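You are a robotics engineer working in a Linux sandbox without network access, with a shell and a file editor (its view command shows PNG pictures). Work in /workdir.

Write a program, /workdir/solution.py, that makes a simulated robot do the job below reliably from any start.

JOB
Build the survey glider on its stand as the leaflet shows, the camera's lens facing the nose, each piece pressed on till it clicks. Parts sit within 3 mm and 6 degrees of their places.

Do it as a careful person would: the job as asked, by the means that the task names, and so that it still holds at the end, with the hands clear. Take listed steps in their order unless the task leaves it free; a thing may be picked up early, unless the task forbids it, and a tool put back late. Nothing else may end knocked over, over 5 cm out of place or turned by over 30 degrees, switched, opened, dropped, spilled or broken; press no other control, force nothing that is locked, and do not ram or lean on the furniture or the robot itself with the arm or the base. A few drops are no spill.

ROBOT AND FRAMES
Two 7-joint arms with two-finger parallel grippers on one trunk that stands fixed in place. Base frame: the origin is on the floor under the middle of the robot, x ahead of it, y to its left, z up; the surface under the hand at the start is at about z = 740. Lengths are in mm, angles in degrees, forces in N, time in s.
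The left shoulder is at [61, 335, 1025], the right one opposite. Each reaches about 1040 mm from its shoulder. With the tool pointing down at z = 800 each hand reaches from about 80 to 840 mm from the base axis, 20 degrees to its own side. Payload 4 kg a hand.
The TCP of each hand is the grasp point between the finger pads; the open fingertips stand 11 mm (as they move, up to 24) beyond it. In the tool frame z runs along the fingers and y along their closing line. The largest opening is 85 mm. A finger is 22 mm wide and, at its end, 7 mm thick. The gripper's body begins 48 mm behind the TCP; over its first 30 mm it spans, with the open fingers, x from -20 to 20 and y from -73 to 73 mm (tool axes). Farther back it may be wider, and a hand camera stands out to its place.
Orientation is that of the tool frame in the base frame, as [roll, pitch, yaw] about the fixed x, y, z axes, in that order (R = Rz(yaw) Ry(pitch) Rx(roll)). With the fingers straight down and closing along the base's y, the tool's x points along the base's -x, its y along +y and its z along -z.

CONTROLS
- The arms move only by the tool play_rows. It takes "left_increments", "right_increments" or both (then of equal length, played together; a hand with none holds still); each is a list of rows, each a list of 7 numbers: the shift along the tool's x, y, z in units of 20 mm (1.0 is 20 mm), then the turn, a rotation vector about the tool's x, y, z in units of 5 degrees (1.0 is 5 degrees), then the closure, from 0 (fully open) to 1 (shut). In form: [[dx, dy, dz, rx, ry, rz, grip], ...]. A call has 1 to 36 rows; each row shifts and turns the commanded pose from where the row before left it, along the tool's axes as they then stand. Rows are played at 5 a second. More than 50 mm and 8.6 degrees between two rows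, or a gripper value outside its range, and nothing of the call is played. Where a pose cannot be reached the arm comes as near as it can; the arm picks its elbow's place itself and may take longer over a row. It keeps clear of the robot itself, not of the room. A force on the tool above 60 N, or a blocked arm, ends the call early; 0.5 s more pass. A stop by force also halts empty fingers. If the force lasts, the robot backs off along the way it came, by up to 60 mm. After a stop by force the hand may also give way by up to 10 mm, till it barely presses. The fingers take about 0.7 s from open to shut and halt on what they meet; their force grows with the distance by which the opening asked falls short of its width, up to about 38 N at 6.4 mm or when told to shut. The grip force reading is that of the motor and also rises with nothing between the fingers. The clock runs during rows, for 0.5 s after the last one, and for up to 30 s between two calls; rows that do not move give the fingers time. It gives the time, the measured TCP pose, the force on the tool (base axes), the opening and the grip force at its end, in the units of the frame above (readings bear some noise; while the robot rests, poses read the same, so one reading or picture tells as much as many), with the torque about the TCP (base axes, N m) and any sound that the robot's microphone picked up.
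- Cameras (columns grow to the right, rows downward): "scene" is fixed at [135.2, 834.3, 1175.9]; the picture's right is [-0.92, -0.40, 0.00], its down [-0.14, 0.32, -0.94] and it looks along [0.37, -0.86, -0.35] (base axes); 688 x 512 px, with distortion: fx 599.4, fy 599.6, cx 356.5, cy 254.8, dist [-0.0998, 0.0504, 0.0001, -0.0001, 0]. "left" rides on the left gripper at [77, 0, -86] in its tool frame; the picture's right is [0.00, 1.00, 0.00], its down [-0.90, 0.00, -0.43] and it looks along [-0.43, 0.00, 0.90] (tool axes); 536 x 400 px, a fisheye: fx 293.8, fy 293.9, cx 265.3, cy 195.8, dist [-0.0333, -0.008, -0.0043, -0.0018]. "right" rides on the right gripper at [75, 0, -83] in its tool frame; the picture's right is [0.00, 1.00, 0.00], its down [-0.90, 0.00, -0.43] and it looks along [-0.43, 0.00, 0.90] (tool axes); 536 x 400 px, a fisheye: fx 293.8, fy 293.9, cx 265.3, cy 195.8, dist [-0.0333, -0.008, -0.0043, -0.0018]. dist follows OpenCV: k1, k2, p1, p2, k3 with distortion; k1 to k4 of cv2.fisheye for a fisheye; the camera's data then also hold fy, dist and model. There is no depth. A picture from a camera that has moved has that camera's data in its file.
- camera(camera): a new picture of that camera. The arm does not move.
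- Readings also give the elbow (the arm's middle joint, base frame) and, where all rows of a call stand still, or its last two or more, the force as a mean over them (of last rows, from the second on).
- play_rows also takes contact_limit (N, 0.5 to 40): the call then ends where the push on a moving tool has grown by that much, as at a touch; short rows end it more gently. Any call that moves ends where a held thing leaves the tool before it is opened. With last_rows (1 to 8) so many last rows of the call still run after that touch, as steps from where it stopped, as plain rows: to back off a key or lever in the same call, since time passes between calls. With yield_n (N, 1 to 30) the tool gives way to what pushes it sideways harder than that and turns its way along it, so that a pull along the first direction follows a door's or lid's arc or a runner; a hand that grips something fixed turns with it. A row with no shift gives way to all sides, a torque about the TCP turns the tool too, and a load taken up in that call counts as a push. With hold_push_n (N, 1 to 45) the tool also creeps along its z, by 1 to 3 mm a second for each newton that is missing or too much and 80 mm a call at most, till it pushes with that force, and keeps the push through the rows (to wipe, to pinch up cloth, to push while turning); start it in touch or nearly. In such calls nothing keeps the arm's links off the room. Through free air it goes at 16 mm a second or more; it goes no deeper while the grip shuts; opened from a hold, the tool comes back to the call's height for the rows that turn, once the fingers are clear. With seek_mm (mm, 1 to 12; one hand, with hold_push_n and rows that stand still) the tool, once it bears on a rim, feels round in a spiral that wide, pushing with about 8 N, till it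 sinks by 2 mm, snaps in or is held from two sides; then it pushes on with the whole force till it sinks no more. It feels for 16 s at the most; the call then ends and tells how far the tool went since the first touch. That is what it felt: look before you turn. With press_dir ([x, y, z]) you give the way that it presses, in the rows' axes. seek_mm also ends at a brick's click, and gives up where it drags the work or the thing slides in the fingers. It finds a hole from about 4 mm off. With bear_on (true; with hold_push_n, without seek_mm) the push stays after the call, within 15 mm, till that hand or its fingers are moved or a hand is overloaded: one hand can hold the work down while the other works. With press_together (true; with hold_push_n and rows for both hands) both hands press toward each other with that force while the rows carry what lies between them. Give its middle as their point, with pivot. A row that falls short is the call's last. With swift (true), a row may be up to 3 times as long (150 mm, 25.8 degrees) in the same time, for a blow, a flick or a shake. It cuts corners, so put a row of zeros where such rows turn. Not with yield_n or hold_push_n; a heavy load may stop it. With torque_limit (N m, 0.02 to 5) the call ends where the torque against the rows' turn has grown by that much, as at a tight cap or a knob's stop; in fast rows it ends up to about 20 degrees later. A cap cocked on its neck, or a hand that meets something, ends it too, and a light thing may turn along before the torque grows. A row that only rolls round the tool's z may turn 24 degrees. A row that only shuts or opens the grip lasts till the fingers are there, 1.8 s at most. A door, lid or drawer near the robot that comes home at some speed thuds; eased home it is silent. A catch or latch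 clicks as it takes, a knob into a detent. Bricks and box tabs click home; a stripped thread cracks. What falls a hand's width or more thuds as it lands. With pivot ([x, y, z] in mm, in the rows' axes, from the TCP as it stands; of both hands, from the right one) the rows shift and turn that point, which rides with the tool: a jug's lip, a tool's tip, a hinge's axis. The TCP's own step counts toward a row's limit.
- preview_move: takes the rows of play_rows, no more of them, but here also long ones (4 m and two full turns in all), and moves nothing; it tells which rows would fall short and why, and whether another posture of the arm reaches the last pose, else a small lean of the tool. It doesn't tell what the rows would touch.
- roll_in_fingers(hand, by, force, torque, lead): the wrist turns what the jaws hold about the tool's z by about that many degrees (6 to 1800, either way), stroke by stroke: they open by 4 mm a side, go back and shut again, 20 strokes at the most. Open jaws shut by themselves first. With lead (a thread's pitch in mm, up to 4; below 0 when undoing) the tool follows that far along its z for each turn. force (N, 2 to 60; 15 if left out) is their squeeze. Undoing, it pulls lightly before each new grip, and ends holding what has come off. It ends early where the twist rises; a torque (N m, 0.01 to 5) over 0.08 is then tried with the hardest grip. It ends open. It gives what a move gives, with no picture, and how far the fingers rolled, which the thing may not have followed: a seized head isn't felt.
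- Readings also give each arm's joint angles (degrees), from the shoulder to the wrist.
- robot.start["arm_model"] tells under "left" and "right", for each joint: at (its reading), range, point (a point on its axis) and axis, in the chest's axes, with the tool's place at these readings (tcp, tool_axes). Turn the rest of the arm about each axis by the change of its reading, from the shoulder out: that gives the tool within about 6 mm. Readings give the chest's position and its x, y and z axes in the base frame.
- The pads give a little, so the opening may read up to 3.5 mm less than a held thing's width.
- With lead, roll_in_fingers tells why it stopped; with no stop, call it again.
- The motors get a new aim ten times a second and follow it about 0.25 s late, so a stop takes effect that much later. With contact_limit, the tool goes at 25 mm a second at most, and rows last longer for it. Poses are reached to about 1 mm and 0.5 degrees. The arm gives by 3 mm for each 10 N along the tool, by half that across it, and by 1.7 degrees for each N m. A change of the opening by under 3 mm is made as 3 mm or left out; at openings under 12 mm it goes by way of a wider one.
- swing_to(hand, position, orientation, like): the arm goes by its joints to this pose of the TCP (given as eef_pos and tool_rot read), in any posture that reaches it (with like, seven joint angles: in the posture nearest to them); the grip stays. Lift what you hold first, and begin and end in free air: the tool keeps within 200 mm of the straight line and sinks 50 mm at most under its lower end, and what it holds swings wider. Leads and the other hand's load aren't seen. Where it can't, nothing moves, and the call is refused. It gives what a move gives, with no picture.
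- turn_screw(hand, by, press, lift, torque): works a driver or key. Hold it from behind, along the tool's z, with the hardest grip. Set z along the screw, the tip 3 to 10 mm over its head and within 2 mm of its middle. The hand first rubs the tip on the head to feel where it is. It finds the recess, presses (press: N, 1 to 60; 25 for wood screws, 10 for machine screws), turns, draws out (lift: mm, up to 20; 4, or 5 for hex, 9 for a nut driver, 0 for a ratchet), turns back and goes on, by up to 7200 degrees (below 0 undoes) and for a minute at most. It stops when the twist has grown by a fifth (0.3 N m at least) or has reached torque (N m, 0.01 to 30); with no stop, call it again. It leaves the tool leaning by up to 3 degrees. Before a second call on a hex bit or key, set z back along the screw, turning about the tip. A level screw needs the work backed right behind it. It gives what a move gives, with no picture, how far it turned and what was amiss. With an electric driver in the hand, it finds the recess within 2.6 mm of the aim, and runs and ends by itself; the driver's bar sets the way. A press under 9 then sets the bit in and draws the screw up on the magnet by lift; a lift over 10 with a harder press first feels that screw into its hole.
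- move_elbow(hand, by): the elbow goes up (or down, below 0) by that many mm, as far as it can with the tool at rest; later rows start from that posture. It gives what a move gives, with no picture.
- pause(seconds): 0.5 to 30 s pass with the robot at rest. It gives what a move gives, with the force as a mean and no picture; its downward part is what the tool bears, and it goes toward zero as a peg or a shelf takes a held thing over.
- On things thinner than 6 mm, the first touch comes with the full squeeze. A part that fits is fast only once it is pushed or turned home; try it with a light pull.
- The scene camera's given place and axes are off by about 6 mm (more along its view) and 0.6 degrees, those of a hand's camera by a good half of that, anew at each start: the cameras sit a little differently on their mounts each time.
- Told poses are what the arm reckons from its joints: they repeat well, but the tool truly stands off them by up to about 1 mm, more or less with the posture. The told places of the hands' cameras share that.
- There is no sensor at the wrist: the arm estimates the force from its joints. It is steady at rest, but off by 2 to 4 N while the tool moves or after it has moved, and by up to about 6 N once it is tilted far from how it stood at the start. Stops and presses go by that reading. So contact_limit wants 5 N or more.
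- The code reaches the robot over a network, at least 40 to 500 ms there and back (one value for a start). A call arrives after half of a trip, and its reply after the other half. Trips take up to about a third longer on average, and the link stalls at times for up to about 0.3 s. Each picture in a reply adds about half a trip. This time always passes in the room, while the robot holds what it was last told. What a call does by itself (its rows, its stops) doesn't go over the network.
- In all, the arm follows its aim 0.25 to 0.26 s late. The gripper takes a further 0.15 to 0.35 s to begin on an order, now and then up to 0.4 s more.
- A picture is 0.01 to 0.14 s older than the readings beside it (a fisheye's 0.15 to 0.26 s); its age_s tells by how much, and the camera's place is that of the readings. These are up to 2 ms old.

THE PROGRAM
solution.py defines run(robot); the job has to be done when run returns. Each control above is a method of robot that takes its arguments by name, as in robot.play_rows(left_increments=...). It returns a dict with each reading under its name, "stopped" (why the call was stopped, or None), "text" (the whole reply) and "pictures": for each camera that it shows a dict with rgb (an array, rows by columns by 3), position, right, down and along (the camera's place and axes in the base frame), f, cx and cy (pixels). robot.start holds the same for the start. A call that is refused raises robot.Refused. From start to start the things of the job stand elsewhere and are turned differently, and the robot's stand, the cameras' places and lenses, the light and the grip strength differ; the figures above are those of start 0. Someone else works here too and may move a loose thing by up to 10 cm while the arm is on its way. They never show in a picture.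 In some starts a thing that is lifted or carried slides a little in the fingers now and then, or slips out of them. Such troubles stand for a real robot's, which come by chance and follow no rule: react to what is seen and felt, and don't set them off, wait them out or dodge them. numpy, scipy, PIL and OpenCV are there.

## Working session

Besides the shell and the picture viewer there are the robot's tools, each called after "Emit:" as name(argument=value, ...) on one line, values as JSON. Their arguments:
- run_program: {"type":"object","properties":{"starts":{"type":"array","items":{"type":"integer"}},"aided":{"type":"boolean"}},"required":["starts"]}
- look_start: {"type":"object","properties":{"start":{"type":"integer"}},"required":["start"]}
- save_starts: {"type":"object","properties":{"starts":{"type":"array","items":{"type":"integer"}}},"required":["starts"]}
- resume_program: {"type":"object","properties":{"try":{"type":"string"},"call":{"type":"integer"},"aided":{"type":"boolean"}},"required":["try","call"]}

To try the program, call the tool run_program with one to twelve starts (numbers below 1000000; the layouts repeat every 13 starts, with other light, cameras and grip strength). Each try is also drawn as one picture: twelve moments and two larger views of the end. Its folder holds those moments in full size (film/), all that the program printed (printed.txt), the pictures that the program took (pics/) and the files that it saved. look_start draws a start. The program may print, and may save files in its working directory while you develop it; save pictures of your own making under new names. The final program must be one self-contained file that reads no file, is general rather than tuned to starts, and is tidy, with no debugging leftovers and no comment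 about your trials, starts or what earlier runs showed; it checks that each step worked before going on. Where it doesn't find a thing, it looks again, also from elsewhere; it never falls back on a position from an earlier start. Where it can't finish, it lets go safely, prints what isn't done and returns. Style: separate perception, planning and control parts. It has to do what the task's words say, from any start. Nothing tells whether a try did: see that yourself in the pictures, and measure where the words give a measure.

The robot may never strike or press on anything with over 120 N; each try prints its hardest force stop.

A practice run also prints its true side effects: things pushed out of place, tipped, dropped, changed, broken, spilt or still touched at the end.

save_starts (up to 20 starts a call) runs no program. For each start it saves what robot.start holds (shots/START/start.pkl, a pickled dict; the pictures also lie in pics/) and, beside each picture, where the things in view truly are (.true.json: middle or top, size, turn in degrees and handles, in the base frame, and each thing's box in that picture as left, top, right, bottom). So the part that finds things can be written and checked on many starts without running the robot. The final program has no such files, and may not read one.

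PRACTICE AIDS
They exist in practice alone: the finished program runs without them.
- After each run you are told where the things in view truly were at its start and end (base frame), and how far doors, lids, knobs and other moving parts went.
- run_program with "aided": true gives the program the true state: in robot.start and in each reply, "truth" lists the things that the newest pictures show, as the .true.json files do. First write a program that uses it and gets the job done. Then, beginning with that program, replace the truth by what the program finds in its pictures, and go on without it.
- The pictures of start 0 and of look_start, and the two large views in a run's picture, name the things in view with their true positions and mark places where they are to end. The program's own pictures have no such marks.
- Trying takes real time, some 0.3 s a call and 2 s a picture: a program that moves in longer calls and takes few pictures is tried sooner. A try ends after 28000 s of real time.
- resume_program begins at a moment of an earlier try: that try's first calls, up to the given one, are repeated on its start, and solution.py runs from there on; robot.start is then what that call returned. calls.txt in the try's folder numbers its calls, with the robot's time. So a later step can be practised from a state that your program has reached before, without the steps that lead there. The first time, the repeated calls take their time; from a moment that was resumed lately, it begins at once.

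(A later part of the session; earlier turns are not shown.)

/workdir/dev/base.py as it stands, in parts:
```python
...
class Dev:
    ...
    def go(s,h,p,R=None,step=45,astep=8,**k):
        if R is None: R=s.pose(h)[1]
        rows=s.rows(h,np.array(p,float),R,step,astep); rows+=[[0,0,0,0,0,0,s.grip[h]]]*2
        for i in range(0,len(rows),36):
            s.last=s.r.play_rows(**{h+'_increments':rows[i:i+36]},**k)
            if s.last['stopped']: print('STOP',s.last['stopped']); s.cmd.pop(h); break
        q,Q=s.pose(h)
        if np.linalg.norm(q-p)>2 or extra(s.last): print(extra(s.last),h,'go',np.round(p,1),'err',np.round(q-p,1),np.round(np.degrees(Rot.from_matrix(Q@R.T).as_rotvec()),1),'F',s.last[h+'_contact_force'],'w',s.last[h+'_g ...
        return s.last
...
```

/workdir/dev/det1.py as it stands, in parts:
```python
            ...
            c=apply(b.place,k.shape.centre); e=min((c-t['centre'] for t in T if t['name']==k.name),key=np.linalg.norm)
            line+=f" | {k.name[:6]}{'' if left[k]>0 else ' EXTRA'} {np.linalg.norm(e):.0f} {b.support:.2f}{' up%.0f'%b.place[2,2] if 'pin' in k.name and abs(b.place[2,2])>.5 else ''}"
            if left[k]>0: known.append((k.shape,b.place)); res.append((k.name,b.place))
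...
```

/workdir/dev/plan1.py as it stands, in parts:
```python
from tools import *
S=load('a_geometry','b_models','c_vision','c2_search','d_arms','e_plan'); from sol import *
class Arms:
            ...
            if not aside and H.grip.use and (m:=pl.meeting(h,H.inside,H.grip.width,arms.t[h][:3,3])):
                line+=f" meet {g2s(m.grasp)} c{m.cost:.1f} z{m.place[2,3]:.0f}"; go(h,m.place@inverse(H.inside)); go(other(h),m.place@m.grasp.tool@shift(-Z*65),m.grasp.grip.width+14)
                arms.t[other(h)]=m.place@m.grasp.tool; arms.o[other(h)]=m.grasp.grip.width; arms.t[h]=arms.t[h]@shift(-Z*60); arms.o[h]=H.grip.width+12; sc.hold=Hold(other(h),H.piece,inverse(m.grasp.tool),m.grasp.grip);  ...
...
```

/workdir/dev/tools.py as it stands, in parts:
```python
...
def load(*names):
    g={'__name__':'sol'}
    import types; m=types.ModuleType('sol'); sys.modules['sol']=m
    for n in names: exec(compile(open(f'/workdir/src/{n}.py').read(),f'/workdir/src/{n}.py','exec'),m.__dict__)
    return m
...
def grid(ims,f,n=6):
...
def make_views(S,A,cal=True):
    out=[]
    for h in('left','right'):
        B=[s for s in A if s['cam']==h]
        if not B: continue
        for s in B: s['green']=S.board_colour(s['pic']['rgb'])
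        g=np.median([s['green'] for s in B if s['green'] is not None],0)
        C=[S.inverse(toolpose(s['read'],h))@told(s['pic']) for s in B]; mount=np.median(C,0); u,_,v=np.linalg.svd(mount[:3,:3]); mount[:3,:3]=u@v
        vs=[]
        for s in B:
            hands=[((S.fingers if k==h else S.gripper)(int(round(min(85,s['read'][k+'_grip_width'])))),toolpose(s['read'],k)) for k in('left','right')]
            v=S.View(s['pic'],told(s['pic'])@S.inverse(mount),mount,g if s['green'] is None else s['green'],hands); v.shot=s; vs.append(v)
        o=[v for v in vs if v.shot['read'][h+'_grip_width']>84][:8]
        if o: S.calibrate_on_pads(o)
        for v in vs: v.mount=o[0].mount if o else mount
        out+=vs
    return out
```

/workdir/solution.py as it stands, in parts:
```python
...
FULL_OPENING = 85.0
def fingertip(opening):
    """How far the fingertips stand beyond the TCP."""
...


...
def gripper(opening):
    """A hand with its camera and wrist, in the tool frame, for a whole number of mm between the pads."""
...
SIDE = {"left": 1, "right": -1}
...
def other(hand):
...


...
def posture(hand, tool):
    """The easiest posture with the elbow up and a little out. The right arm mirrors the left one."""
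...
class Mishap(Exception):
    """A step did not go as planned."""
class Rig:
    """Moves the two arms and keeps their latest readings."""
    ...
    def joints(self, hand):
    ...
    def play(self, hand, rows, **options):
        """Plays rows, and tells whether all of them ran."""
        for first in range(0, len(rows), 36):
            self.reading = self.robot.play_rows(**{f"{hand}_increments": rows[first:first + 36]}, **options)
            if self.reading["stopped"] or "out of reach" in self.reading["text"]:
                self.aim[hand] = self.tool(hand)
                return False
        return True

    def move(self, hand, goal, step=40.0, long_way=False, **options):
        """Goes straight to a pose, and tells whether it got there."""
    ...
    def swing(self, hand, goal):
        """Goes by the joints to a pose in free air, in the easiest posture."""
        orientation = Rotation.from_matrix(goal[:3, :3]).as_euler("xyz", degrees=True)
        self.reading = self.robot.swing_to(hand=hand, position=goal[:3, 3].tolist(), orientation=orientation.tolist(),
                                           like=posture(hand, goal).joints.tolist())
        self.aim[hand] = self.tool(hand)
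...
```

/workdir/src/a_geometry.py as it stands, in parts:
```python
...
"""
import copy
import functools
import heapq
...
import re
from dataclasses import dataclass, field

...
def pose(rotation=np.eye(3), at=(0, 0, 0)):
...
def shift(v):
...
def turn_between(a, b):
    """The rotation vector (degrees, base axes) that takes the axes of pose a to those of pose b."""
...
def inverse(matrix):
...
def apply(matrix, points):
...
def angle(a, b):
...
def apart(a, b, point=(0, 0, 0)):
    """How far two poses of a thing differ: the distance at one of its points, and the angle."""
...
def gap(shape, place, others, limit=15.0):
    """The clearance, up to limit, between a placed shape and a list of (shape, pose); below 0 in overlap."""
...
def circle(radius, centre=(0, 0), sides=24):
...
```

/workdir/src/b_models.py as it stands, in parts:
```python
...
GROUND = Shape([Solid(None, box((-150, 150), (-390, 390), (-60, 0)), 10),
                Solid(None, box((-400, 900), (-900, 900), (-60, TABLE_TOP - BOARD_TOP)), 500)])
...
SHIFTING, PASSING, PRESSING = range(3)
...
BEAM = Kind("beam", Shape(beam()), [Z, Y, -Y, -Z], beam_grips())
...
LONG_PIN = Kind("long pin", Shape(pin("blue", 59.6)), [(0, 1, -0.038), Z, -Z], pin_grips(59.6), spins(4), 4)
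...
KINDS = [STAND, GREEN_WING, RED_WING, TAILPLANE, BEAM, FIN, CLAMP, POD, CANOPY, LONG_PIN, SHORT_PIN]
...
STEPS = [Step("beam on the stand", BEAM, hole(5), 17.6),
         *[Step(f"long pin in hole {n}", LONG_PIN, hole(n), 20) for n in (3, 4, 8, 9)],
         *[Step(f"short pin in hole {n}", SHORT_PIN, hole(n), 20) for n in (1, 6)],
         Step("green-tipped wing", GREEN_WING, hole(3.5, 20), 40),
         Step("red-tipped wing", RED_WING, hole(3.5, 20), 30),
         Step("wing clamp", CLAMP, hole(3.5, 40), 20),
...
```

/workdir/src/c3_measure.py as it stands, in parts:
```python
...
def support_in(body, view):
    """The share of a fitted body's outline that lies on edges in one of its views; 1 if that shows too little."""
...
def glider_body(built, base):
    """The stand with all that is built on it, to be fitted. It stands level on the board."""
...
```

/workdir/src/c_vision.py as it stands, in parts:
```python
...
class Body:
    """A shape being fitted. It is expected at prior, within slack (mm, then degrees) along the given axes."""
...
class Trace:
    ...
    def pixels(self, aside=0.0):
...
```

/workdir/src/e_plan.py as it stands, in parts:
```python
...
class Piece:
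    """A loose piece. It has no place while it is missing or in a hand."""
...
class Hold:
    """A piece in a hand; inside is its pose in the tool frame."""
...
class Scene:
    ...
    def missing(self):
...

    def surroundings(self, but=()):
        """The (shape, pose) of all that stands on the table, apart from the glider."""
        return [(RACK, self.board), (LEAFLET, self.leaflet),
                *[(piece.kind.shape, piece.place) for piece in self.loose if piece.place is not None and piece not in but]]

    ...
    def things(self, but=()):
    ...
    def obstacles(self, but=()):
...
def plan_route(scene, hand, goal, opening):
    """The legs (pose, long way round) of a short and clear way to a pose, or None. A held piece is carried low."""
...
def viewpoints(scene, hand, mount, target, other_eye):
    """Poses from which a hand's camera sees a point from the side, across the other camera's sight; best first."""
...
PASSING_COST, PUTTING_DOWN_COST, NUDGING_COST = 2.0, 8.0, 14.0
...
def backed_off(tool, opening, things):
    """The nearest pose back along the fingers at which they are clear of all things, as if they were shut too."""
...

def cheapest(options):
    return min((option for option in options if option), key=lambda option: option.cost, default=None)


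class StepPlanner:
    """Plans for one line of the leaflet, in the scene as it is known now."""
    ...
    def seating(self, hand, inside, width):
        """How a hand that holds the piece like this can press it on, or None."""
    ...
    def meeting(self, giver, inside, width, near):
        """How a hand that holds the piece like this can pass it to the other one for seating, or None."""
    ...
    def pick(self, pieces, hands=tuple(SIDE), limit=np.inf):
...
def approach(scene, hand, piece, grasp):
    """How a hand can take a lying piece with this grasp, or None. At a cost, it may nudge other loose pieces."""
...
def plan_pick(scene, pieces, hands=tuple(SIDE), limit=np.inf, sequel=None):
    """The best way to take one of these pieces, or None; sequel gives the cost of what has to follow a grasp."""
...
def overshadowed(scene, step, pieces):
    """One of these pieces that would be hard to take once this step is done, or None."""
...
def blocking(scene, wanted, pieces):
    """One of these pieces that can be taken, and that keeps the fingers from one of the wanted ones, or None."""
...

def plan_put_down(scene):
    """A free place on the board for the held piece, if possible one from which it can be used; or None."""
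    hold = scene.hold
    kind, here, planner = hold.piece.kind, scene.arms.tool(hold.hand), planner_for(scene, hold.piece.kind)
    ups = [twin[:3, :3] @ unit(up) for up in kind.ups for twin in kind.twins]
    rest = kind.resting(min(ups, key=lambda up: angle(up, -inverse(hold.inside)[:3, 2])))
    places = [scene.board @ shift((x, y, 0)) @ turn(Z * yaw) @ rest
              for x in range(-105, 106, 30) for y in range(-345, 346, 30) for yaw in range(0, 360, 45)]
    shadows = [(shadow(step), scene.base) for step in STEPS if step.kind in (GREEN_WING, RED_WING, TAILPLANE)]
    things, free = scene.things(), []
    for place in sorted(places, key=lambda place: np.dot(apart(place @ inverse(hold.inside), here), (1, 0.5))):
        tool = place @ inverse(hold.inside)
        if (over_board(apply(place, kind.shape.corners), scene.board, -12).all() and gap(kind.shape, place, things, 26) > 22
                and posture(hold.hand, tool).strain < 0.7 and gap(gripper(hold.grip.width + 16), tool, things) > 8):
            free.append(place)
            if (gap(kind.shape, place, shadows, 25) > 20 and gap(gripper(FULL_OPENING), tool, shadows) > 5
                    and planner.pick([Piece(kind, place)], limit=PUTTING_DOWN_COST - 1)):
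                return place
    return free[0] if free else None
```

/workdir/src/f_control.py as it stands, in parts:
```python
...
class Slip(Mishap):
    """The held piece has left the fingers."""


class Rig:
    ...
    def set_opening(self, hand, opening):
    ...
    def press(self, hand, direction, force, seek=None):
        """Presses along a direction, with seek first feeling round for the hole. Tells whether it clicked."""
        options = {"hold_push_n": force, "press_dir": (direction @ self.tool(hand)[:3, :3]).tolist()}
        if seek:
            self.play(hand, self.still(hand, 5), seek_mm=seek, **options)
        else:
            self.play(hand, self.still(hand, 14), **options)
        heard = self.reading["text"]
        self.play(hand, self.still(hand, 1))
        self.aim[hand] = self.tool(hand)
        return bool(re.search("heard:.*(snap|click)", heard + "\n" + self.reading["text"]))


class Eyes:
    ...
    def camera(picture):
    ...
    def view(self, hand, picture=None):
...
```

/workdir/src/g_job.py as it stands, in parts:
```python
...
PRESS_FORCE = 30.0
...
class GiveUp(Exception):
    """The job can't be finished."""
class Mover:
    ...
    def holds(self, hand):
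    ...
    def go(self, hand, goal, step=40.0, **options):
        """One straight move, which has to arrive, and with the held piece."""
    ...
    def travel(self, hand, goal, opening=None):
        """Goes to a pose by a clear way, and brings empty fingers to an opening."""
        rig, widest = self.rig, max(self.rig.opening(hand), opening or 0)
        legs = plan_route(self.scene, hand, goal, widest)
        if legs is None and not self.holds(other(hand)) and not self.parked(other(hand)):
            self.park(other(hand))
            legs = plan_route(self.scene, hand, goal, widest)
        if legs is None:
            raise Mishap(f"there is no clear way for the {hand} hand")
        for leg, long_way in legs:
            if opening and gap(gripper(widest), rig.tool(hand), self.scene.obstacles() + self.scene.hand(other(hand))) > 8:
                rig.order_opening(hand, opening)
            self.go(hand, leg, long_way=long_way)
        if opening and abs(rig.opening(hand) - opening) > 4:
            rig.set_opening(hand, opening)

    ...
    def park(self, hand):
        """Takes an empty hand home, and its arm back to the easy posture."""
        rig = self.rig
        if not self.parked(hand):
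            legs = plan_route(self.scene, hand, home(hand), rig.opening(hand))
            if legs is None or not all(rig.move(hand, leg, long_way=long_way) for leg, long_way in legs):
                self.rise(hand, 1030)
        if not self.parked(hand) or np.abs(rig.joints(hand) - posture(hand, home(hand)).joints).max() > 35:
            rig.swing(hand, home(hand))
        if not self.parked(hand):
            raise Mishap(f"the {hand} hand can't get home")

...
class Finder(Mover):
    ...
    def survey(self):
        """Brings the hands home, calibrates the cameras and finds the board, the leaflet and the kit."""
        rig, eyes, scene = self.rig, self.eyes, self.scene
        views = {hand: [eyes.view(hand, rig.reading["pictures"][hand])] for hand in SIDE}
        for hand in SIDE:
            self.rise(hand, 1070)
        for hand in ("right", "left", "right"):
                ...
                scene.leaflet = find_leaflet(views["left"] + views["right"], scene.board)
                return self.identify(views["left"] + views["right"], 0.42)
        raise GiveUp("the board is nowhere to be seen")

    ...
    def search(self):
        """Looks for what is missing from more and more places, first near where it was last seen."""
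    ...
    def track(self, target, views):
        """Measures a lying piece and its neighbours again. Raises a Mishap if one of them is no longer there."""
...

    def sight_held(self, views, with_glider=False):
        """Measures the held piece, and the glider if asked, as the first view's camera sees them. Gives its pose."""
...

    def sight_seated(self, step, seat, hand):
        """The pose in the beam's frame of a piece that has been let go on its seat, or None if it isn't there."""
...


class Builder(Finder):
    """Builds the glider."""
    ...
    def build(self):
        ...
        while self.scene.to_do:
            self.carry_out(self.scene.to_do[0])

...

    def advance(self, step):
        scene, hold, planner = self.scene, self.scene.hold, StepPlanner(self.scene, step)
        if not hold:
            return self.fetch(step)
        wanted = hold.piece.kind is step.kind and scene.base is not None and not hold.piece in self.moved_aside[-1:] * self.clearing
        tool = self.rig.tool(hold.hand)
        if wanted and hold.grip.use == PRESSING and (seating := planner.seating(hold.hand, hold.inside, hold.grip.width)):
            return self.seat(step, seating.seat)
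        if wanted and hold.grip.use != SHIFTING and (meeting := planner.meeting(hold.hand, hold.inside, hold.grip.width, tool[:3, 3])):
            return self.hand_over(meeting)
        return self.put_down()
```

```bash
cd /workdir; export OMP_NUM_THREADS=1; python3 - <<'E'
s=open('src/g_job.py').read()
a=s.index('    def sight_held('); b=s.index('    def sight_seated(')
s=s[:a]+'''    def sight_held(self, *hands, with_glider=False):
        """Measures the held piece, and the glider if asked, with these hands' cameras.

        Gives the piece's pose as the first of these hands has to take it, since the arms don't quite agree.
        """
        scene, hold, views = self.scene, self.scene.hold, [self.eyes.view(hand) for hand in hands]
        kind, own = hold.piece.kind, views[hands.index(hold.hand)]
        body = held_body(kind, own.tool, hold.inside, [own], scene.things())
        glider = [glider_body(scene.built, scene.base)] if with_glider else []
        if len(views) > 1:
            body = Body(kind.shape, body.place, (5, 0.8 if own is views[0] else 2, 5, 2, 10, 4), body.axes, body.pivot)
            fit([body, *glider], views, scene.surroundings() if glider else scene.things(), (12, 6, 3, 2),
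                loose=[(views[1:], OTHER_ARM_SLACK)])
        if glider and glider[0].support < 0.25:
            scene.base = None
            raise Mishap("the stand is no longer where it was seen")
        rival = reversed_pin(body, views, scene.things()) if kind is LONG_PIN else None
        if body.support > 0.35 or rival:
            hold.inside = self.eyes.mount[hold.hand] @ inverse(own.camera) @ (rival or body).place
        if rival or body.support <= 0.35 and len(views) > 1:
            hold.grip = replace(hold.grip, use=SHIFTING)
            raise Mishap(f"the {kind.name} doesn't sit in the fingers as it should")
        scene.base = glider[0].place if glider else scene.base
        return body.place

'''+s[b:]
s=s.replace('''                self.park(other(hand))
                if plan_route(scene, hand, tool, FULL_OPENING):
''','''                self.park(other(hand))
                if not self.holds(hand) and plan_route(scene, hand, tool, FULL_OPENING):
''')
s=s.replace('"""Takes an empty hand home, and','"""Takes a hand home, and')
a=s.index('    def advance(')
s=s[:a]+'''    def advance(self, step):
        scene, hold, planner = self.scene, self.scene.hold, StepPlanner(self.scene, step)
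        if scene.base is None or scene.missing() and not hold:
            self.search()
        if scene.base is None:
            raise GiveUp("the stand is nowhere to be seen")
        if not hold:
            return self.fetch(step)
        use = hold.grip.use if hold.piece.kind is step.kind else SHIFTING
        if use == PRESSING and (seating := planner.seating(hold.hand, hold.inside, hold.grip.width)):
            return self.seat(step, seating.seat)
        near = self.rig.tool(hold.hand)[:3, 3]
        if use != SHIFTING and (meeting := planner.meeting(hold.hand, hold.inside, hold.grip.width, near)):
            return self.hand_over(meeting)
        return self.put_down()

    def recover(self, mishap):
        scene = self.scene
        if scene.hold and isinstance(mishap, Slip):
            self.last_sighting, scene.hold = self.rig.tool(scene.hold.hand)[:3, 3], None
        for hand in SIDE:
            if not self.holds(hand):
                with contextlib.suppress(Mishap):
                    self.park(hand)

    def fetch(self, step):
        """Picks up a piece for a step, or first moves aside one that is or would be in the way."""
        scene, planner = self.scene, StepPlanner(self.scene, step)
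        lying = [piece for piece in scene.loose if piece.place is not None]
        wanted = [piece for piece in lying if piece.kind is step.kind]
        if not wanted:
            raise GiveUp(f"the {step.kind.name} is nowhere to be seen")
        movable = [piece for piece in lying if piece not in self.moved_aside]
        aside = overshadowed(scene, step, [piece for piece in movable if piece not in wanted])
        plan = None if aside else planner.pick(wanted)
        if not aside and (not plan or plan.cost > NUDGING_COST):
            aside = blocking(scene, wanted, movable)
        if aside:
            self.take(plan_pick(scene, [aside]))
            if scene.hold:
                self.moved_aside.append(aside)
                self.put_down()
        elif plan:
            self.take(plan, planner.sequel)
        else:
            for piece in wanted:
                self.last_sighting, piece.place = piece.place[:3, 3], None
            raise Mishap(f"the fingers can't get at the {step.kind.name}")

    def take(self, plan, sequel=None):
        """Looks at a lying piece from near by, grips it and lifts it; or leaves it, if it lies worse than thought."""
        scene, rig, hand, piece = self.scene, self.rig, plan.hand, plan.piece
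        whole_cost, own_cost, views = plan.cost, approach(scene, hand, piece, plan.grasp).cost, []
        self.park(other(hand))
        self.travel(hand, lookout(scene, hand, plan), FULL_OPENING)
        for _ in range(3):
            views = views[-1:] + [self.eyes.view(hand)]
            self.track(piece, views)
            plan = approach(scene, hand, piece, plan.grasp)
            if not plan or plan.cost > own_cost + 1:
                if not (plan := plan_pick(scene, [piece], [hand], whole_cost + 4, sequel)):
                    return
                own_cost = approach(scene, hand, piece, plan.grasp).cost
            if len(views) > 1 and on_line(rig.tool(hand), plan.tool) and abs(rig.opening(hand) - plan.opening) < 4:
                break
            self.travel(hand, backed_off(plan.tool, plan.opening, scene.things()), plan.opening)
        self.close_on(hand, piece.kind, plan.tool, plan.grasp.grip.width)
        scene.hold = Hold(hand, piece, gripped(plan.grasp, inverse(rig.tool(hand)) @ piece.place), plan.grasp.grip)
        piece.place, self.false_finds = None, []
        self.go(hand, shift(Z * 30) @ rig.tool(hand), 15)
        self.sight_held(hand)

    def close_on(self, hand, kind, tool, width):
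        """Goes in gently and grips. Backs out again if the fingers meet something, or don't find that width."""
        rig, start, opening = self.rig, self.rig.tool(hand), self.rig.opening(hand)
        if rig.move(hand, tool, 12, contact_limit=10):
            rig.set_opening(hand, 0)
            if max(width - 5, 2) < rig.opening(hand) < width + 4:
                return
            rig.set_opening(hand, opening)
        rig.move(hand, start, 15)
        raise Mishap(f"the fingers did not get hold of the {kind.name}")

    def let_go(self, hand, width, things):
        """Opens the fingers a little, and draws them back till they are clear of these things."""
        self.rig.set_opening(hand, width + 11)
        self.go(hand, backed_off(self.rig.tool(hand), width + 11, things), 20)

    def hand_over(self, meeting):
        """Holds the piece out, and has the other hand take it."""
        scene, rig, hold, grasp = self.scene, self.rig, self.scene.hold, meeting.grasp
        giver, taker, kind, opening = hold.hand, other(hold.hand), hold.piece.kind, grasp.grip.width + 14
        self.travel(giver, meeting.place @ inverse(hold.inside))
        place = rig.tool(giver) @ hold.inside
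        for _ in range(3):
            self.travel(taker, backed_off(place @ grasp.tool, opening, scene.hand(giver)), opening)
            place = self.sight_held(taker, giver)
            if on_line(rig.tool(taker), place @ grasp.tool):
                break
        if min(gap(gripper(o), grasp.tool, [(gripper(hold.grip.width), inverse(hold.inside))])
               for o in (grasp.grip.width, opening)) < 1:
            raise Mishap(f"the {kind.name} has shifted in the fingers")
        self.close_on(taker, kind, place @ grasp.tool, grasp.grip.width)
        scene.hold = Hold(taker, hold.piece, gripped(grasp, inverse(rig.tool(taker)) @ place), grasp.grip)
        self.let_go(giver, hold.grip.width, scene.hand(taker))
        self.sight_held(taker, giver)

    def put_down(self):
        """Lays the held piece on a free spot of the board."""
        scene, rig, hold = self.scene, self.rig, self.scene.hold
        place = plan_put_down(scene)
        if place is None:
            raise GiveUp(f"there is no room to put the {hold.piece.kind.name} down")
        tool = place @ inverse(hold.inside)
        tool = shift(Z * max(0, -gap(gripper(hold.grip.width), tool, [(GROUND, scene.board)]))) @ tool
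        self.travel(hold.hand, shift(Z * 20) @ tool)
        rig.move(hold.hand, shift(-Z) @ tool, 6, contact_limit=6)
        hold.piece.place, scene.hold = place, None
        self.let_go(hold.hand, hold.grip.width, scene.things())

    def seat(self, step, seat):
        """Presses the held piece on till it clicks, lets go, and makes sure that it sits where it should."""
        scene, rig, hold = self.scene, self.rig, self.scene.hold
        hand, width = hold.hand, hold.grip.width
        self.travel(hand, self.over(seat, step.stroke + 18))
        self.watch(other(hand), apply(scene.base @ seat, Z * (step.stroke + 5)))
        clicked = self.insert(step, seat)
        scene.hold, self.last_sighting = None, apply(scene.base, step.seat)
        for force in (38, 45, 45, None):
            self.let_go(hand, width, scene.things() + [(step.kind.shape, rig.tool(hand) @ hold.inside)])
            place = self.sight_seated(step, seat, hand)
            if place is None:
                raise Mishap(f"the {step.kind.name} is not on its seat")
            distance, twist = apart(place, seat)
            if distance < 2.5 and twist < 5 and (clicked or force is None):
                scene.mark_done(step, hold.piece, seat)
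                return
            if force:
                hold.inside = inverse(regrip(step.kind, hold))
                self.close_on(hand, step.kind, scene.base @ place @ inverse(hold.inside), width)
                clicked = rig.press(hand, -Z, force) or clicked
        raise GiveUp(f"the {step.kind.name} does not go home")

    def over(self, seat, height):
        """The tool's pose that has the held piece at a height over its seat."""
        return self.scene.base @ shift(Z * height) @ seat @ inverse(self.scene.hold.inside)

    def watch(self, hand, point):
        """Brings the free hand to where its camera sees a point from the side."""
        other_eye = apply(self.rig.tool(other(hand)), self.eyes.mount[other(hand)][:3, 3])
        for tool in itertools.islice(viewpoints(self.scene, hand, self.eyes.mount[hand], point, other_eye), 6):
            if plan_route(self.scene, hand, tool, FULL_OPENING):
                return self.travel(hand, tool, FULL_OPENING)
        return self.park(hand)

    def insert(self, step, seat):
        """Lines the held piece up and presses, till it has gone on. Tells whether it clicked."""
        scene, rig, hand = self.scene, self.rig, self.scene.hold.hand
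        for seek in (3, 5, 7):
            for height in (9, 4):
                self.sight_held(hand, other(hand), with_glider=True)
                self.go(hand, self.over(seat, step.stroke + height), 6)
            try:
                if rig.press(hand, -Z, PRESS_FORCE, seek):
                    return True
            except Slip:
                return False
            place = inverse(scene.base) @ self.sight_held(hand, other(hand), with_glider=True)
            if place[2, 3] < seat[2, 3] + step.stroke - 4:
                return False
            self.go(hand, shift(Z * 16) @ rig.tool(hand), 8)
        raise Mishap(f"the {step.kind.name} does not go on")

    def withdraw(self):
        """Puts down what is still held, and takes the hands clear."""
        if self.scene.hold and self.scene.base is not None:
            with contextlib.suppress(Mishap, GiveUp):
                self.put_down()
        for hand in SIDE if self.scene.leaflet is not None else ():
            with contextlib.suppress(Mishap):
                self.park(hand)


def run(robot):
    builder = Builder(robot)
    try:
        builder.build()
    except GiveUp as reason:
        print(f"Stopping: {reason}.")
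    builder.withdraw()
    left = [step.name for step in builder.scene.to_do]
    print("Not done: " + ", ".join(left) + "." if left else "The glider is built.")
'''
s=s.replace("                hold.inside = inverse(regrip(step.kind, hold))\n","                hold.inside = inverse(nearest_grasp(hold).tool)\n")
open('src/g_job.py','w').write(s)

s=open('src/e_plan.py').read()
s=s.replace('''def cheapest(options):''','''def lookout(scene, hand, pick):
    """A pose above a grasp and a little aside, for a first close look."""
    poses = [shift(Z * height) @ pick.tool @ shift(Y * aside) for height in (80, 115, 55) for aside in (35, -35, 0)]
    return next((at for at in poses if posture(hand, at).strain < 0.85 and gap(gripper(FULL_OPENING), at, scene.obstacles()) > 12),
                backed_off(pick.tool, FULL_OPENING, scene.things()))


def on_line(tool, goal):
    """Whether a hand has only to go along its fingers to get to a pose."""
    return np.linalg.norm(apply(inverse(goal), tool[:3, 3])[:2]) < 3 and apart(tool, goal)[1] < 4


def gripped(grasp, before):
    """A piece's pose in the tool frame once the pads have squared and centred it, from the pose before."""
    planned = inverse(grasp.tool)
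    tips = apply(grasp.tool, Z * fingertip(grasp.grip.width))
    return shift((apply(before, tips) - apply(planned, tips)) * [1, 0, 1]) @ planned


def nearest_grasp(hold):
    """The grasp that a hold was meant to be."""
    return min((grasp for grasp in hold.piece.kind.grasps if grasp.grip is hold.grip),
               key=lambda grasp: sum(apart(grasp.tool, inverse(hold.inside))))


def cheapest(options):''')
s=s.replace('''    def surroundings(self''','''    def mark_done(self, step, piece, seat):
        self.to_do.remove(step)
        self.loose.remove(piece)
        self.built.append((step.kind, step.seat))
        if step.kind is BEAM:
            self.base = self.base @ seat

    def surroundings(self''')
open('src/e_plan.py','w').write(s)
s=open('src/a_geometry.py').read()
s=s.replace("import copy\n","import contextlib\nimport copy\n").replace("import dataclass, field","import dataclass, field, replace")
open('src/a_geometry.py','w').write(s)
E
cat > dev/hooks.py <<'E'


# ---- DEV HOOKS ----
import pickle as _pk, time as _tm, traceback as _tb, os as _os
_LOG=open('log.txt','w'); _N=[0]; _B=[None]; _FITS=[]
def _log(*a): print(f"{_B[0].rig.reading['t']:6.1f}" if _B[0] else '',*a,file=_LOG,flush=True)
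def _p(T): return f"{np.round(T[:3,3],1).tolist()}"
def _draw(traces,px=300,pad=14):
    traces=[t for t in traces if len(t.points)]
    if not traces: return np.zeros((px,px,3),np.uint8)
    v=traces[0].view; U=traces[0].pixels(); c=(U.min(0)+U.max(0))/2; half=max(45,(U.max(0)-U.min(0)).max()/2+pad+(25 if len(traces)>1 else 0)); s=px/2/half
    M=np.array([[s,0,px/2-s*c[0]],[0,s,px/2-s*c[1]]])
    im=cv2.warpAffine(v.rgb,M,(px,px),flags=cv2.INTER_CUBIC); im=(255*np.clip(im/260,0,1)**.75).astype(np.uint8)[:,:,::-1].copy()
    for t in traces:
        for u,e,w in zip(t.pixels(),t.edges,t.trust):
            q=u*s+M[:,2]; cv2.circle(im,(int(q[0]*8),int(q[1]*8)),6,(255,0,255) if t is traces[0] else (255,160,0),-1,cv2.LINE_AA,3)
    return im
def _shot(tag,bodies):
    views=[]
    for t in bodies[0].traces or []:
        if t.view not in views: views.append(t.view)
    for v in views[-2:]:
        im=_draw([t for b in bodies for t in b.traces if t.view is v]); _N[0]+=1
        txt=f"{_N[0]} {tag} "+' '.join(f'{b.support:.2f}' for b in bodies)
        cv2.putText(im,txt,(4,14),0,.45,(0,0,0),3); cv2.putText(im,txt,(4,14),0,.45,(255,255,255),1)
        _os.makedirs('ov',exist_ok=True); cv2.imwrite(f'ov_{_N[0]:04d}.jpg',im,[1,88])
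    return _N[0]
_fit0=fit
def fit(bodies,*a,**k):
    _fit0(bodies,*a,**k); _FITS.append(list(bodies)); del _FITS[:-40]
def _wrap(cls,name,before=None,after=None):
    f=getattr(cls,name)
    def g(self,*a,**k):
        c=_tm.process_time(); st=before(self,*a,**k) if before else None
        try: r=f(self,*a,**k)
        except Exception as e:
            if not getattr(e,'_l',0): e._l=1; _log('  EXC',name,repr(e))
            if after and name.startswith('sight'): after(self,None,st,*a,**k)
            raise
        if after: after(self,r,st,*a,**k)
        return r
    setattr(cls,name,g)
def _g(g): return f"{g.grip.tips}{'XYZ'[np.abs(g.grip.closing).argmax()]} lean{g.family[1]}"
def _mv(self,r,st,hand,goal,*a,**k):
    d=apart(self.tool(hand),goal); dj=np.abs(self.joints(hand)-posture(hand,self.tool(hand)).joints).max()
    if not r or self.reading['stopped'] or dj>45 or d[0]>2: _log('   move',hand,_p(goal),'off',np.round(d,1),'dj',round(dj),self.joints(hand).round().tolist(),self.reading['stopped'] or '', [l for l in self.reading['text'].split('\n') if 'reach' in l or 'heard' in l])
_wrap(Rig,'move',after=_mv)
_wrap(Rig,'swing',after=lambda s,r,st,h,g:_log('   swing',h,r))
_play0=Rig.play
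def _play(self,hand,rows,**o):
    t0=self.tool(hand)
    try: return _play0(self,hand,rows,**o)
    finally:
        R=self.reading; hl=[l for l in R['text'].split('\n') if 'heard' in l or 'since the first' in l]
        if 'hold_push_n' in o: _log('   PRESS',o['hold_push_n'],o.get('seek_mm'),'moved',(self.tool(hand)[:3,3]-t0[:3,3]).round(1),'F',R[hand+'_contact_force'],'w',R[hand+'_grip_width'],hl,(R['stopped'] or '')[:130])
        elif hl or np.linalg.norm(R[hand+'_contact_force'])>9 or 'left the' in (R['stopped'] or ''): _log('   note',hand,_p(self.tool(hand)),'F',R[hand+'_contact_force'],'w',R[hand+'_grip_width'],hl,R['stopped'] or '')
Rig.play=_play
_wrap(Builder,'carry_out',before=lambda s,step:(_log('==',step.name,f'cpu {_tm.process_time():.0f}'),_save(s)))
_wrap(Builder,'take',before=lambda s,p,q=None:_log(' take',p.hand,p.piece.kind.name,_p(p.piece.place),_g(p.grasp),f'c{p.cost:.1f} open{p.opening:.0f}','' if q else 'ASIDE'))
_wrap(Builder,'hand_over',before=lambda s,m:_log(' hand_over',_p(m.place),_g(m.grasp),f'c{m.cost:.1f}'))
_wrap(Builder,'put_down',before=lambda s:_log(' put_down'))
_wrap(Builder,'search',before=lambda s:_log(' search',[p.kind.name for p in s.scene.missing()]))
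_wrap(Builder,'seat',before=lambda s,step,seat:_log(' seat',s.scene.hold.hand,_p(s.scene.base@seat)))
_wrap(Builder,'close_on',after=lambda s,r,st,h,k,t,w:_log('  closed',h,s.rig.opening(h),'for',w))
def _idf(s,r,st,views,least): 
    for p in st:
        _log('  found' if p.place is not None else '  not found',p.kind.name,_p(p.place) if p.place is not None else '',p.place[2,:3].round(2) if p.place is not None else '')
_wrap(Builder,'identify',before=lambda s,*a:s.scene.missing(),after=_idf)
_rm0=remeasure; _RM=[]
def remeasure(kind,place,views,blockers):
    b=_rm0(kind,place,views,blockers); _RM.append((kind,place,b)); return b
_tr0=Builder.track
def _track(s,target,views):
    del _RM[:]
    try: _tr0(s,target,views)
    finally:
        if _RM:
            k,p,b=_RM[0]; n=_shot('track',[b]); _log(f'  track#{n}',' | '.join(f"{k.name} {b.support:.2f}/{support_in(b,views[-1]):.2f} d{(apply(b.place,k.shape.centre)-apply(p,k.shape.centre)).round(1).tolist()} a{apart(p,b.place)[1]:.0f}" for k,p,b in _RM[:4]))
Builder.track=_track
_hb0=held_body; _HB=[None]
def held_body(*a): _HB[0]=_hb0(*a); return _HB[0]
_rp0=reversed_pin; _RP=['']
def reversed_pin(body,*a):
    r=_rp0(body,*a); _RP[0]=f' flip{_FITS.pop()[0].evidence-body.evidence:.0f}'; return r
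def _sh(s,r,st,*hands,with_glider=False):
    H=s.scene.hold; bs=_FITS[-1] if len(hands)>1 else [_HB[0]]; n=_shot('held',bs); d=H.inside@inverse(st[0]); x=''
    if with_glider and s.scene.base is not None:
        rel=inverse(s.scene.base)@bs[0].place; x=f" base d{(s.scene.base[:3,3]-st[1][:3,3]).round(1).tolist()} piece@{_p(rel)} tilt{angle(rel[:3,2],Z):.1f} yaw{np.degrees(np.arctan2(rel[1,0],rel[0,0])):.1f}"
    _log(f'  held#{n}',''.join(h[0] for h in hands),[round(b.support,2) for b in bs],f'own{_HB[0].support:.2f}',(apply(d,15*Z)-15*Z).round(1).tolist(),turn_between(np.eye(4),d).round(1).tolist(),x+_RP[0]); _RP[0]=''
_wrap(Builder,'sight_held',before=lambda s,*a,**k:(s.scene.hold.inside.copy(),s.scene.base),after=_sh)
_sb0=seated_body
def seated_body(step,place,views,blockers):
    g=_FITS[-1][0]; b=_sb0(step,place,views,blockers); n=_shot('seated',[b,g]); _log(f'  seated#{n}',round(b.support,2),round(g.support,2),_p(inverse(place)@b.place),turn_between(place,b.place).round(1).tolist()); return b
_CALLS=[0]
def _save(s):
    sc=s.scene
    st=dict(call=_CALLS[0],board=sc.board,leaflet=sc.leaflet,base=sc.base,done=len(STEPS)-len(sc.to_do),loose=[(p.kind.name,p.place) for p in sc.loose],told=s.eyes.told,mount=s.eyes.mount,green=s.eyes.green,aim=s.rig.aim,closure=s.rig.closure)
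    _pk.dump(st,open(f'state_{st["done"]:02d}.pkl','wb')); _log('   state',st['done'],'call',_CALLS[0])
class _Counting:
    def __init__(s,r): s.__dict__['r']=r
    def __getattr__(s,n):
        f=getattr(s.r,n)
        if n in('play_rows','swing_to','camera','pause','preview_move','move_elbow'):
            def g(*a,**k): r=f(*a,**k); _CALLS[0]+=1; return r
            return g
        return f
_init0=Builder.__init__
def _init(s,robot):
    if _STATE:
        st=_pk.loads(_STATE); _CALLS[0]=st['call']
        r=robot.play_rows(left_increments=[[0]*6+[st['closure']['left']]]); r['pictures']={h:robot.camera(camera=h)['pictures'][h] for h in SIDE}; robot.__dict__['start']=r
    _init0(s,robot); _B[0]=s
    if _STATE:
        sc=s.scene; sc.board,sc.leaflet,sc.base=st['board'],st['leaflet'],st['base']; sc.built+=[(q.kind,q.seat) for q in STEPS[:st['done']]]; sc.to_do=STEPS[st['done']:]
        sc.loose=[Piece([k for k in KINDS if k.name==n][0],p) for n,p in st['loose']]; s.eyes.told,s.eyes.mount,s.eyes.green=st['told'],st['mount'],st['green']; s.rig.aim,s.rig.closure=st['aim'],st['closure']; s.survey=lambda:None
    if _UNTIL: s.scene.to_do=[q for q in s.scene.to_do]
Builder.__init__=_init
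_co0=Builder.carry_out
def _co(s,step):
    if _UNTIL is not None and STEPS.index(step)>=_UNTIL: _save(s); raise GiveUp('dev stop')
    return _co0(s,step)
Builder.carry_out=_co
_run0=run
def run(robot):
    try: _run0(_Counting(robot))
    except Exception: _tb.print_exc(file=_LOG); _LOG.flush(); raise
    _log('end cpu',round(_tm.process_time()))
E
cat > dev/build.py <<'E'
"""build.py [final] | [until N] [state FILE]"""
import sys
names=['a_geometry','b_models','c_vision','c2_search','c3_measure','d_arms','e_plan','f_control','g_job']
s=''.join(open(f'/workdir/src/{n}.py').read() for n in names)
import re
s=re.sub(r'\n{2,}# =====',r'\n\n\n# =====',s)
a=sys.argv[1:]
if 'final' not in a:
    until=int(a[a.index('until')+1]) if 'until' in a else None
    state=open(a[a.index('state')+1],'rb').read() if 'state' in a else None
    s+=f'\n_UNTIL={until}\n_STATE={state!r}\n'+open('/workdir/dev/hooks.py').read()
open('/workdir/solution.py','w').write(s); compile(s,'solution.py','exec'); print(len(s.split('\n')),'lines')
E
cat > dev/ov.py <<'E'
import sys,glob,cv2,numpy as np
from tools import grid
d=sorted(glob.glob(f'/workdir/runs/{sys.argv[1]}*'))[-1]; ns=[]
for a in sys.argv[2:]:
    a=a.split('-'); ns+=range(int(a[0]),int(a[-1])+1)
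grid([cv2.imread(f) for n in ns for f in glob.glob(f'{d}/ov_{n:04d}.jpg')],'/workdir/v/a.png',min(5,len(ns)))
E
sed -i "s/_os.makedirs('ov',exist_ok=True); //" dev/hooks.py; python3 dev/build.py until 2; python3 -m pyflakes solution.py 2>&1 | head
```

```text
2133 lines
python3.13: No module named pyflakes
```

Emit:
run_program(starts=[3])

```text
start 3: the program ran to its end; ended at 158 s after 72 calls; force stops 0; side effects: none; picture: runs/011_start3/film.png
truly, at the start (base frame, mm): glider stand middle [458.0, -10.0, 783.0], turned -90.0 degrees; fuselage beam middle [440.0, 82.0, 759.0], turned -90.0 degrees; long jumbo pin middle [316.0, -91.0, 756.0], turned 24.0 degrees; long jumbo pin middle [393.0, -379.0, 756.0], turned 62.0 degrees; long jumbo pin middle [445.0, -184.0, 756.0], turned 75.0 degrees; long jumbo pin middle [378.0, -316.0, 756.0], turned -68.0 degrees; short jumbo pin middle [369.0, -169.0, 756.0], turned -37.0 degrees; short jumbo pin middle [490.0, -200.0, 756.0], turned -29.0 degrees; green-tipped wing middle [543.0, 246.0, 762.0], turned -88.0 degrees; red-tipped wing middle [548.0, -210.0, 762.0], turned -92.0 degrees; wing clamp middle [372.0, 347.0, 759.0], turned -160.0 degrees; tailplane middle [453.0, -299.0, 759.0], turned 105.0 degrees; tail fin middle [446.0, 315.0, 756.0], turned -113.0 degrees; canopy middle [370.0, 226.0, 760.0], turned 16.0 degrees; camera pod middle [476.0, 181.0, 764.0], turned 137.0 degrees; glider board middle [450.0, -10.0, 750.0], turned -90.0 degrees
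truly, at the end (base frame, mm): glider stand middle [458.0, -10.0, 783.0], turned -90.0 degrees; fuselage beam middle [448.0, -10.0, 809.0], turned -90.0 degrees; long jumbo pin middle [316.0, -91.0, 756.0], turned 24.0 degrees; long jumbo pin middle [524.0, -354.0, 756.0], turned 79.0 degrees; long jumbo pin middle [445.0, -184.0, 756.0], turned 75.0 degrees; long jumbo pin middle [378.0, -316.0, 756.0], turned -68.0 degrees; short jumbo pin middle [369.0, -169.0, 756.0], turned -37.0 degrees; short jumbo pin middle [490.0, -200.0, 756.0], turned -29.0 degrees; green-tipped wing middle [543.0, 246.0, 762.0], turned -88.0 degrees; red-tipped wing middle [548.0, -210.0, 762.0], turned -92.0 degrees; wing clamp middle [372.0, 347.0, 759.0], turned -160.0 degrees; tailplane middle [453.0, -299.0, 759.0], turned 105.0 degrees; tail fin middle [446.0, 315.0, 756.0], turned -113.0 degrees; canopy middle [370.0, 226.0, 760.0], turned 16.0 degrees; camera pod middle [476.0, 181.0, 764.0], turned 137.0 degrees; teal t-shirt middle [643.0, -510.0, 772.0], its own corners (two of the hem, then the upper outer ends) [[564.0, -515.0, 741.0], [636.0, -506.0, 741.0], [693.0, -609.0, 741.0], [588.0, -434.0, 741.0]], the middle of its top edge [727.0, -533.0, 745.0], 21% lying open
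beam on the stand: done
long pin in hole 3: the right hand did not get where it should
long pin in hole 3: the right hand did not get where it should
long pin in hole 3: the right hand did not get where it should
long pin in hole 3: the right hand did not get where it should
long pin in hole 3: the right hand did not get where it should
long pin in hole 3: the right hand did not get where it should
long pin in hole 3: the right hand did not get where it should
long pin in hole 3: the right hand did not get where it should
long pin in hole 3: the right hand did not get where it should
long pin in hole 3: the right hand did not get where it should
Stopping: long pin in hole 3: too many tries.
Not done: long pin in hole 3, long pin in hole 4, long pin in hole 8, long pin in hole 9, short pin in hole 1, short pin in hole 6, green-tipped wing, red-tipped wing, wing clamp, tailplane, fin, canopy, camera pod.
```

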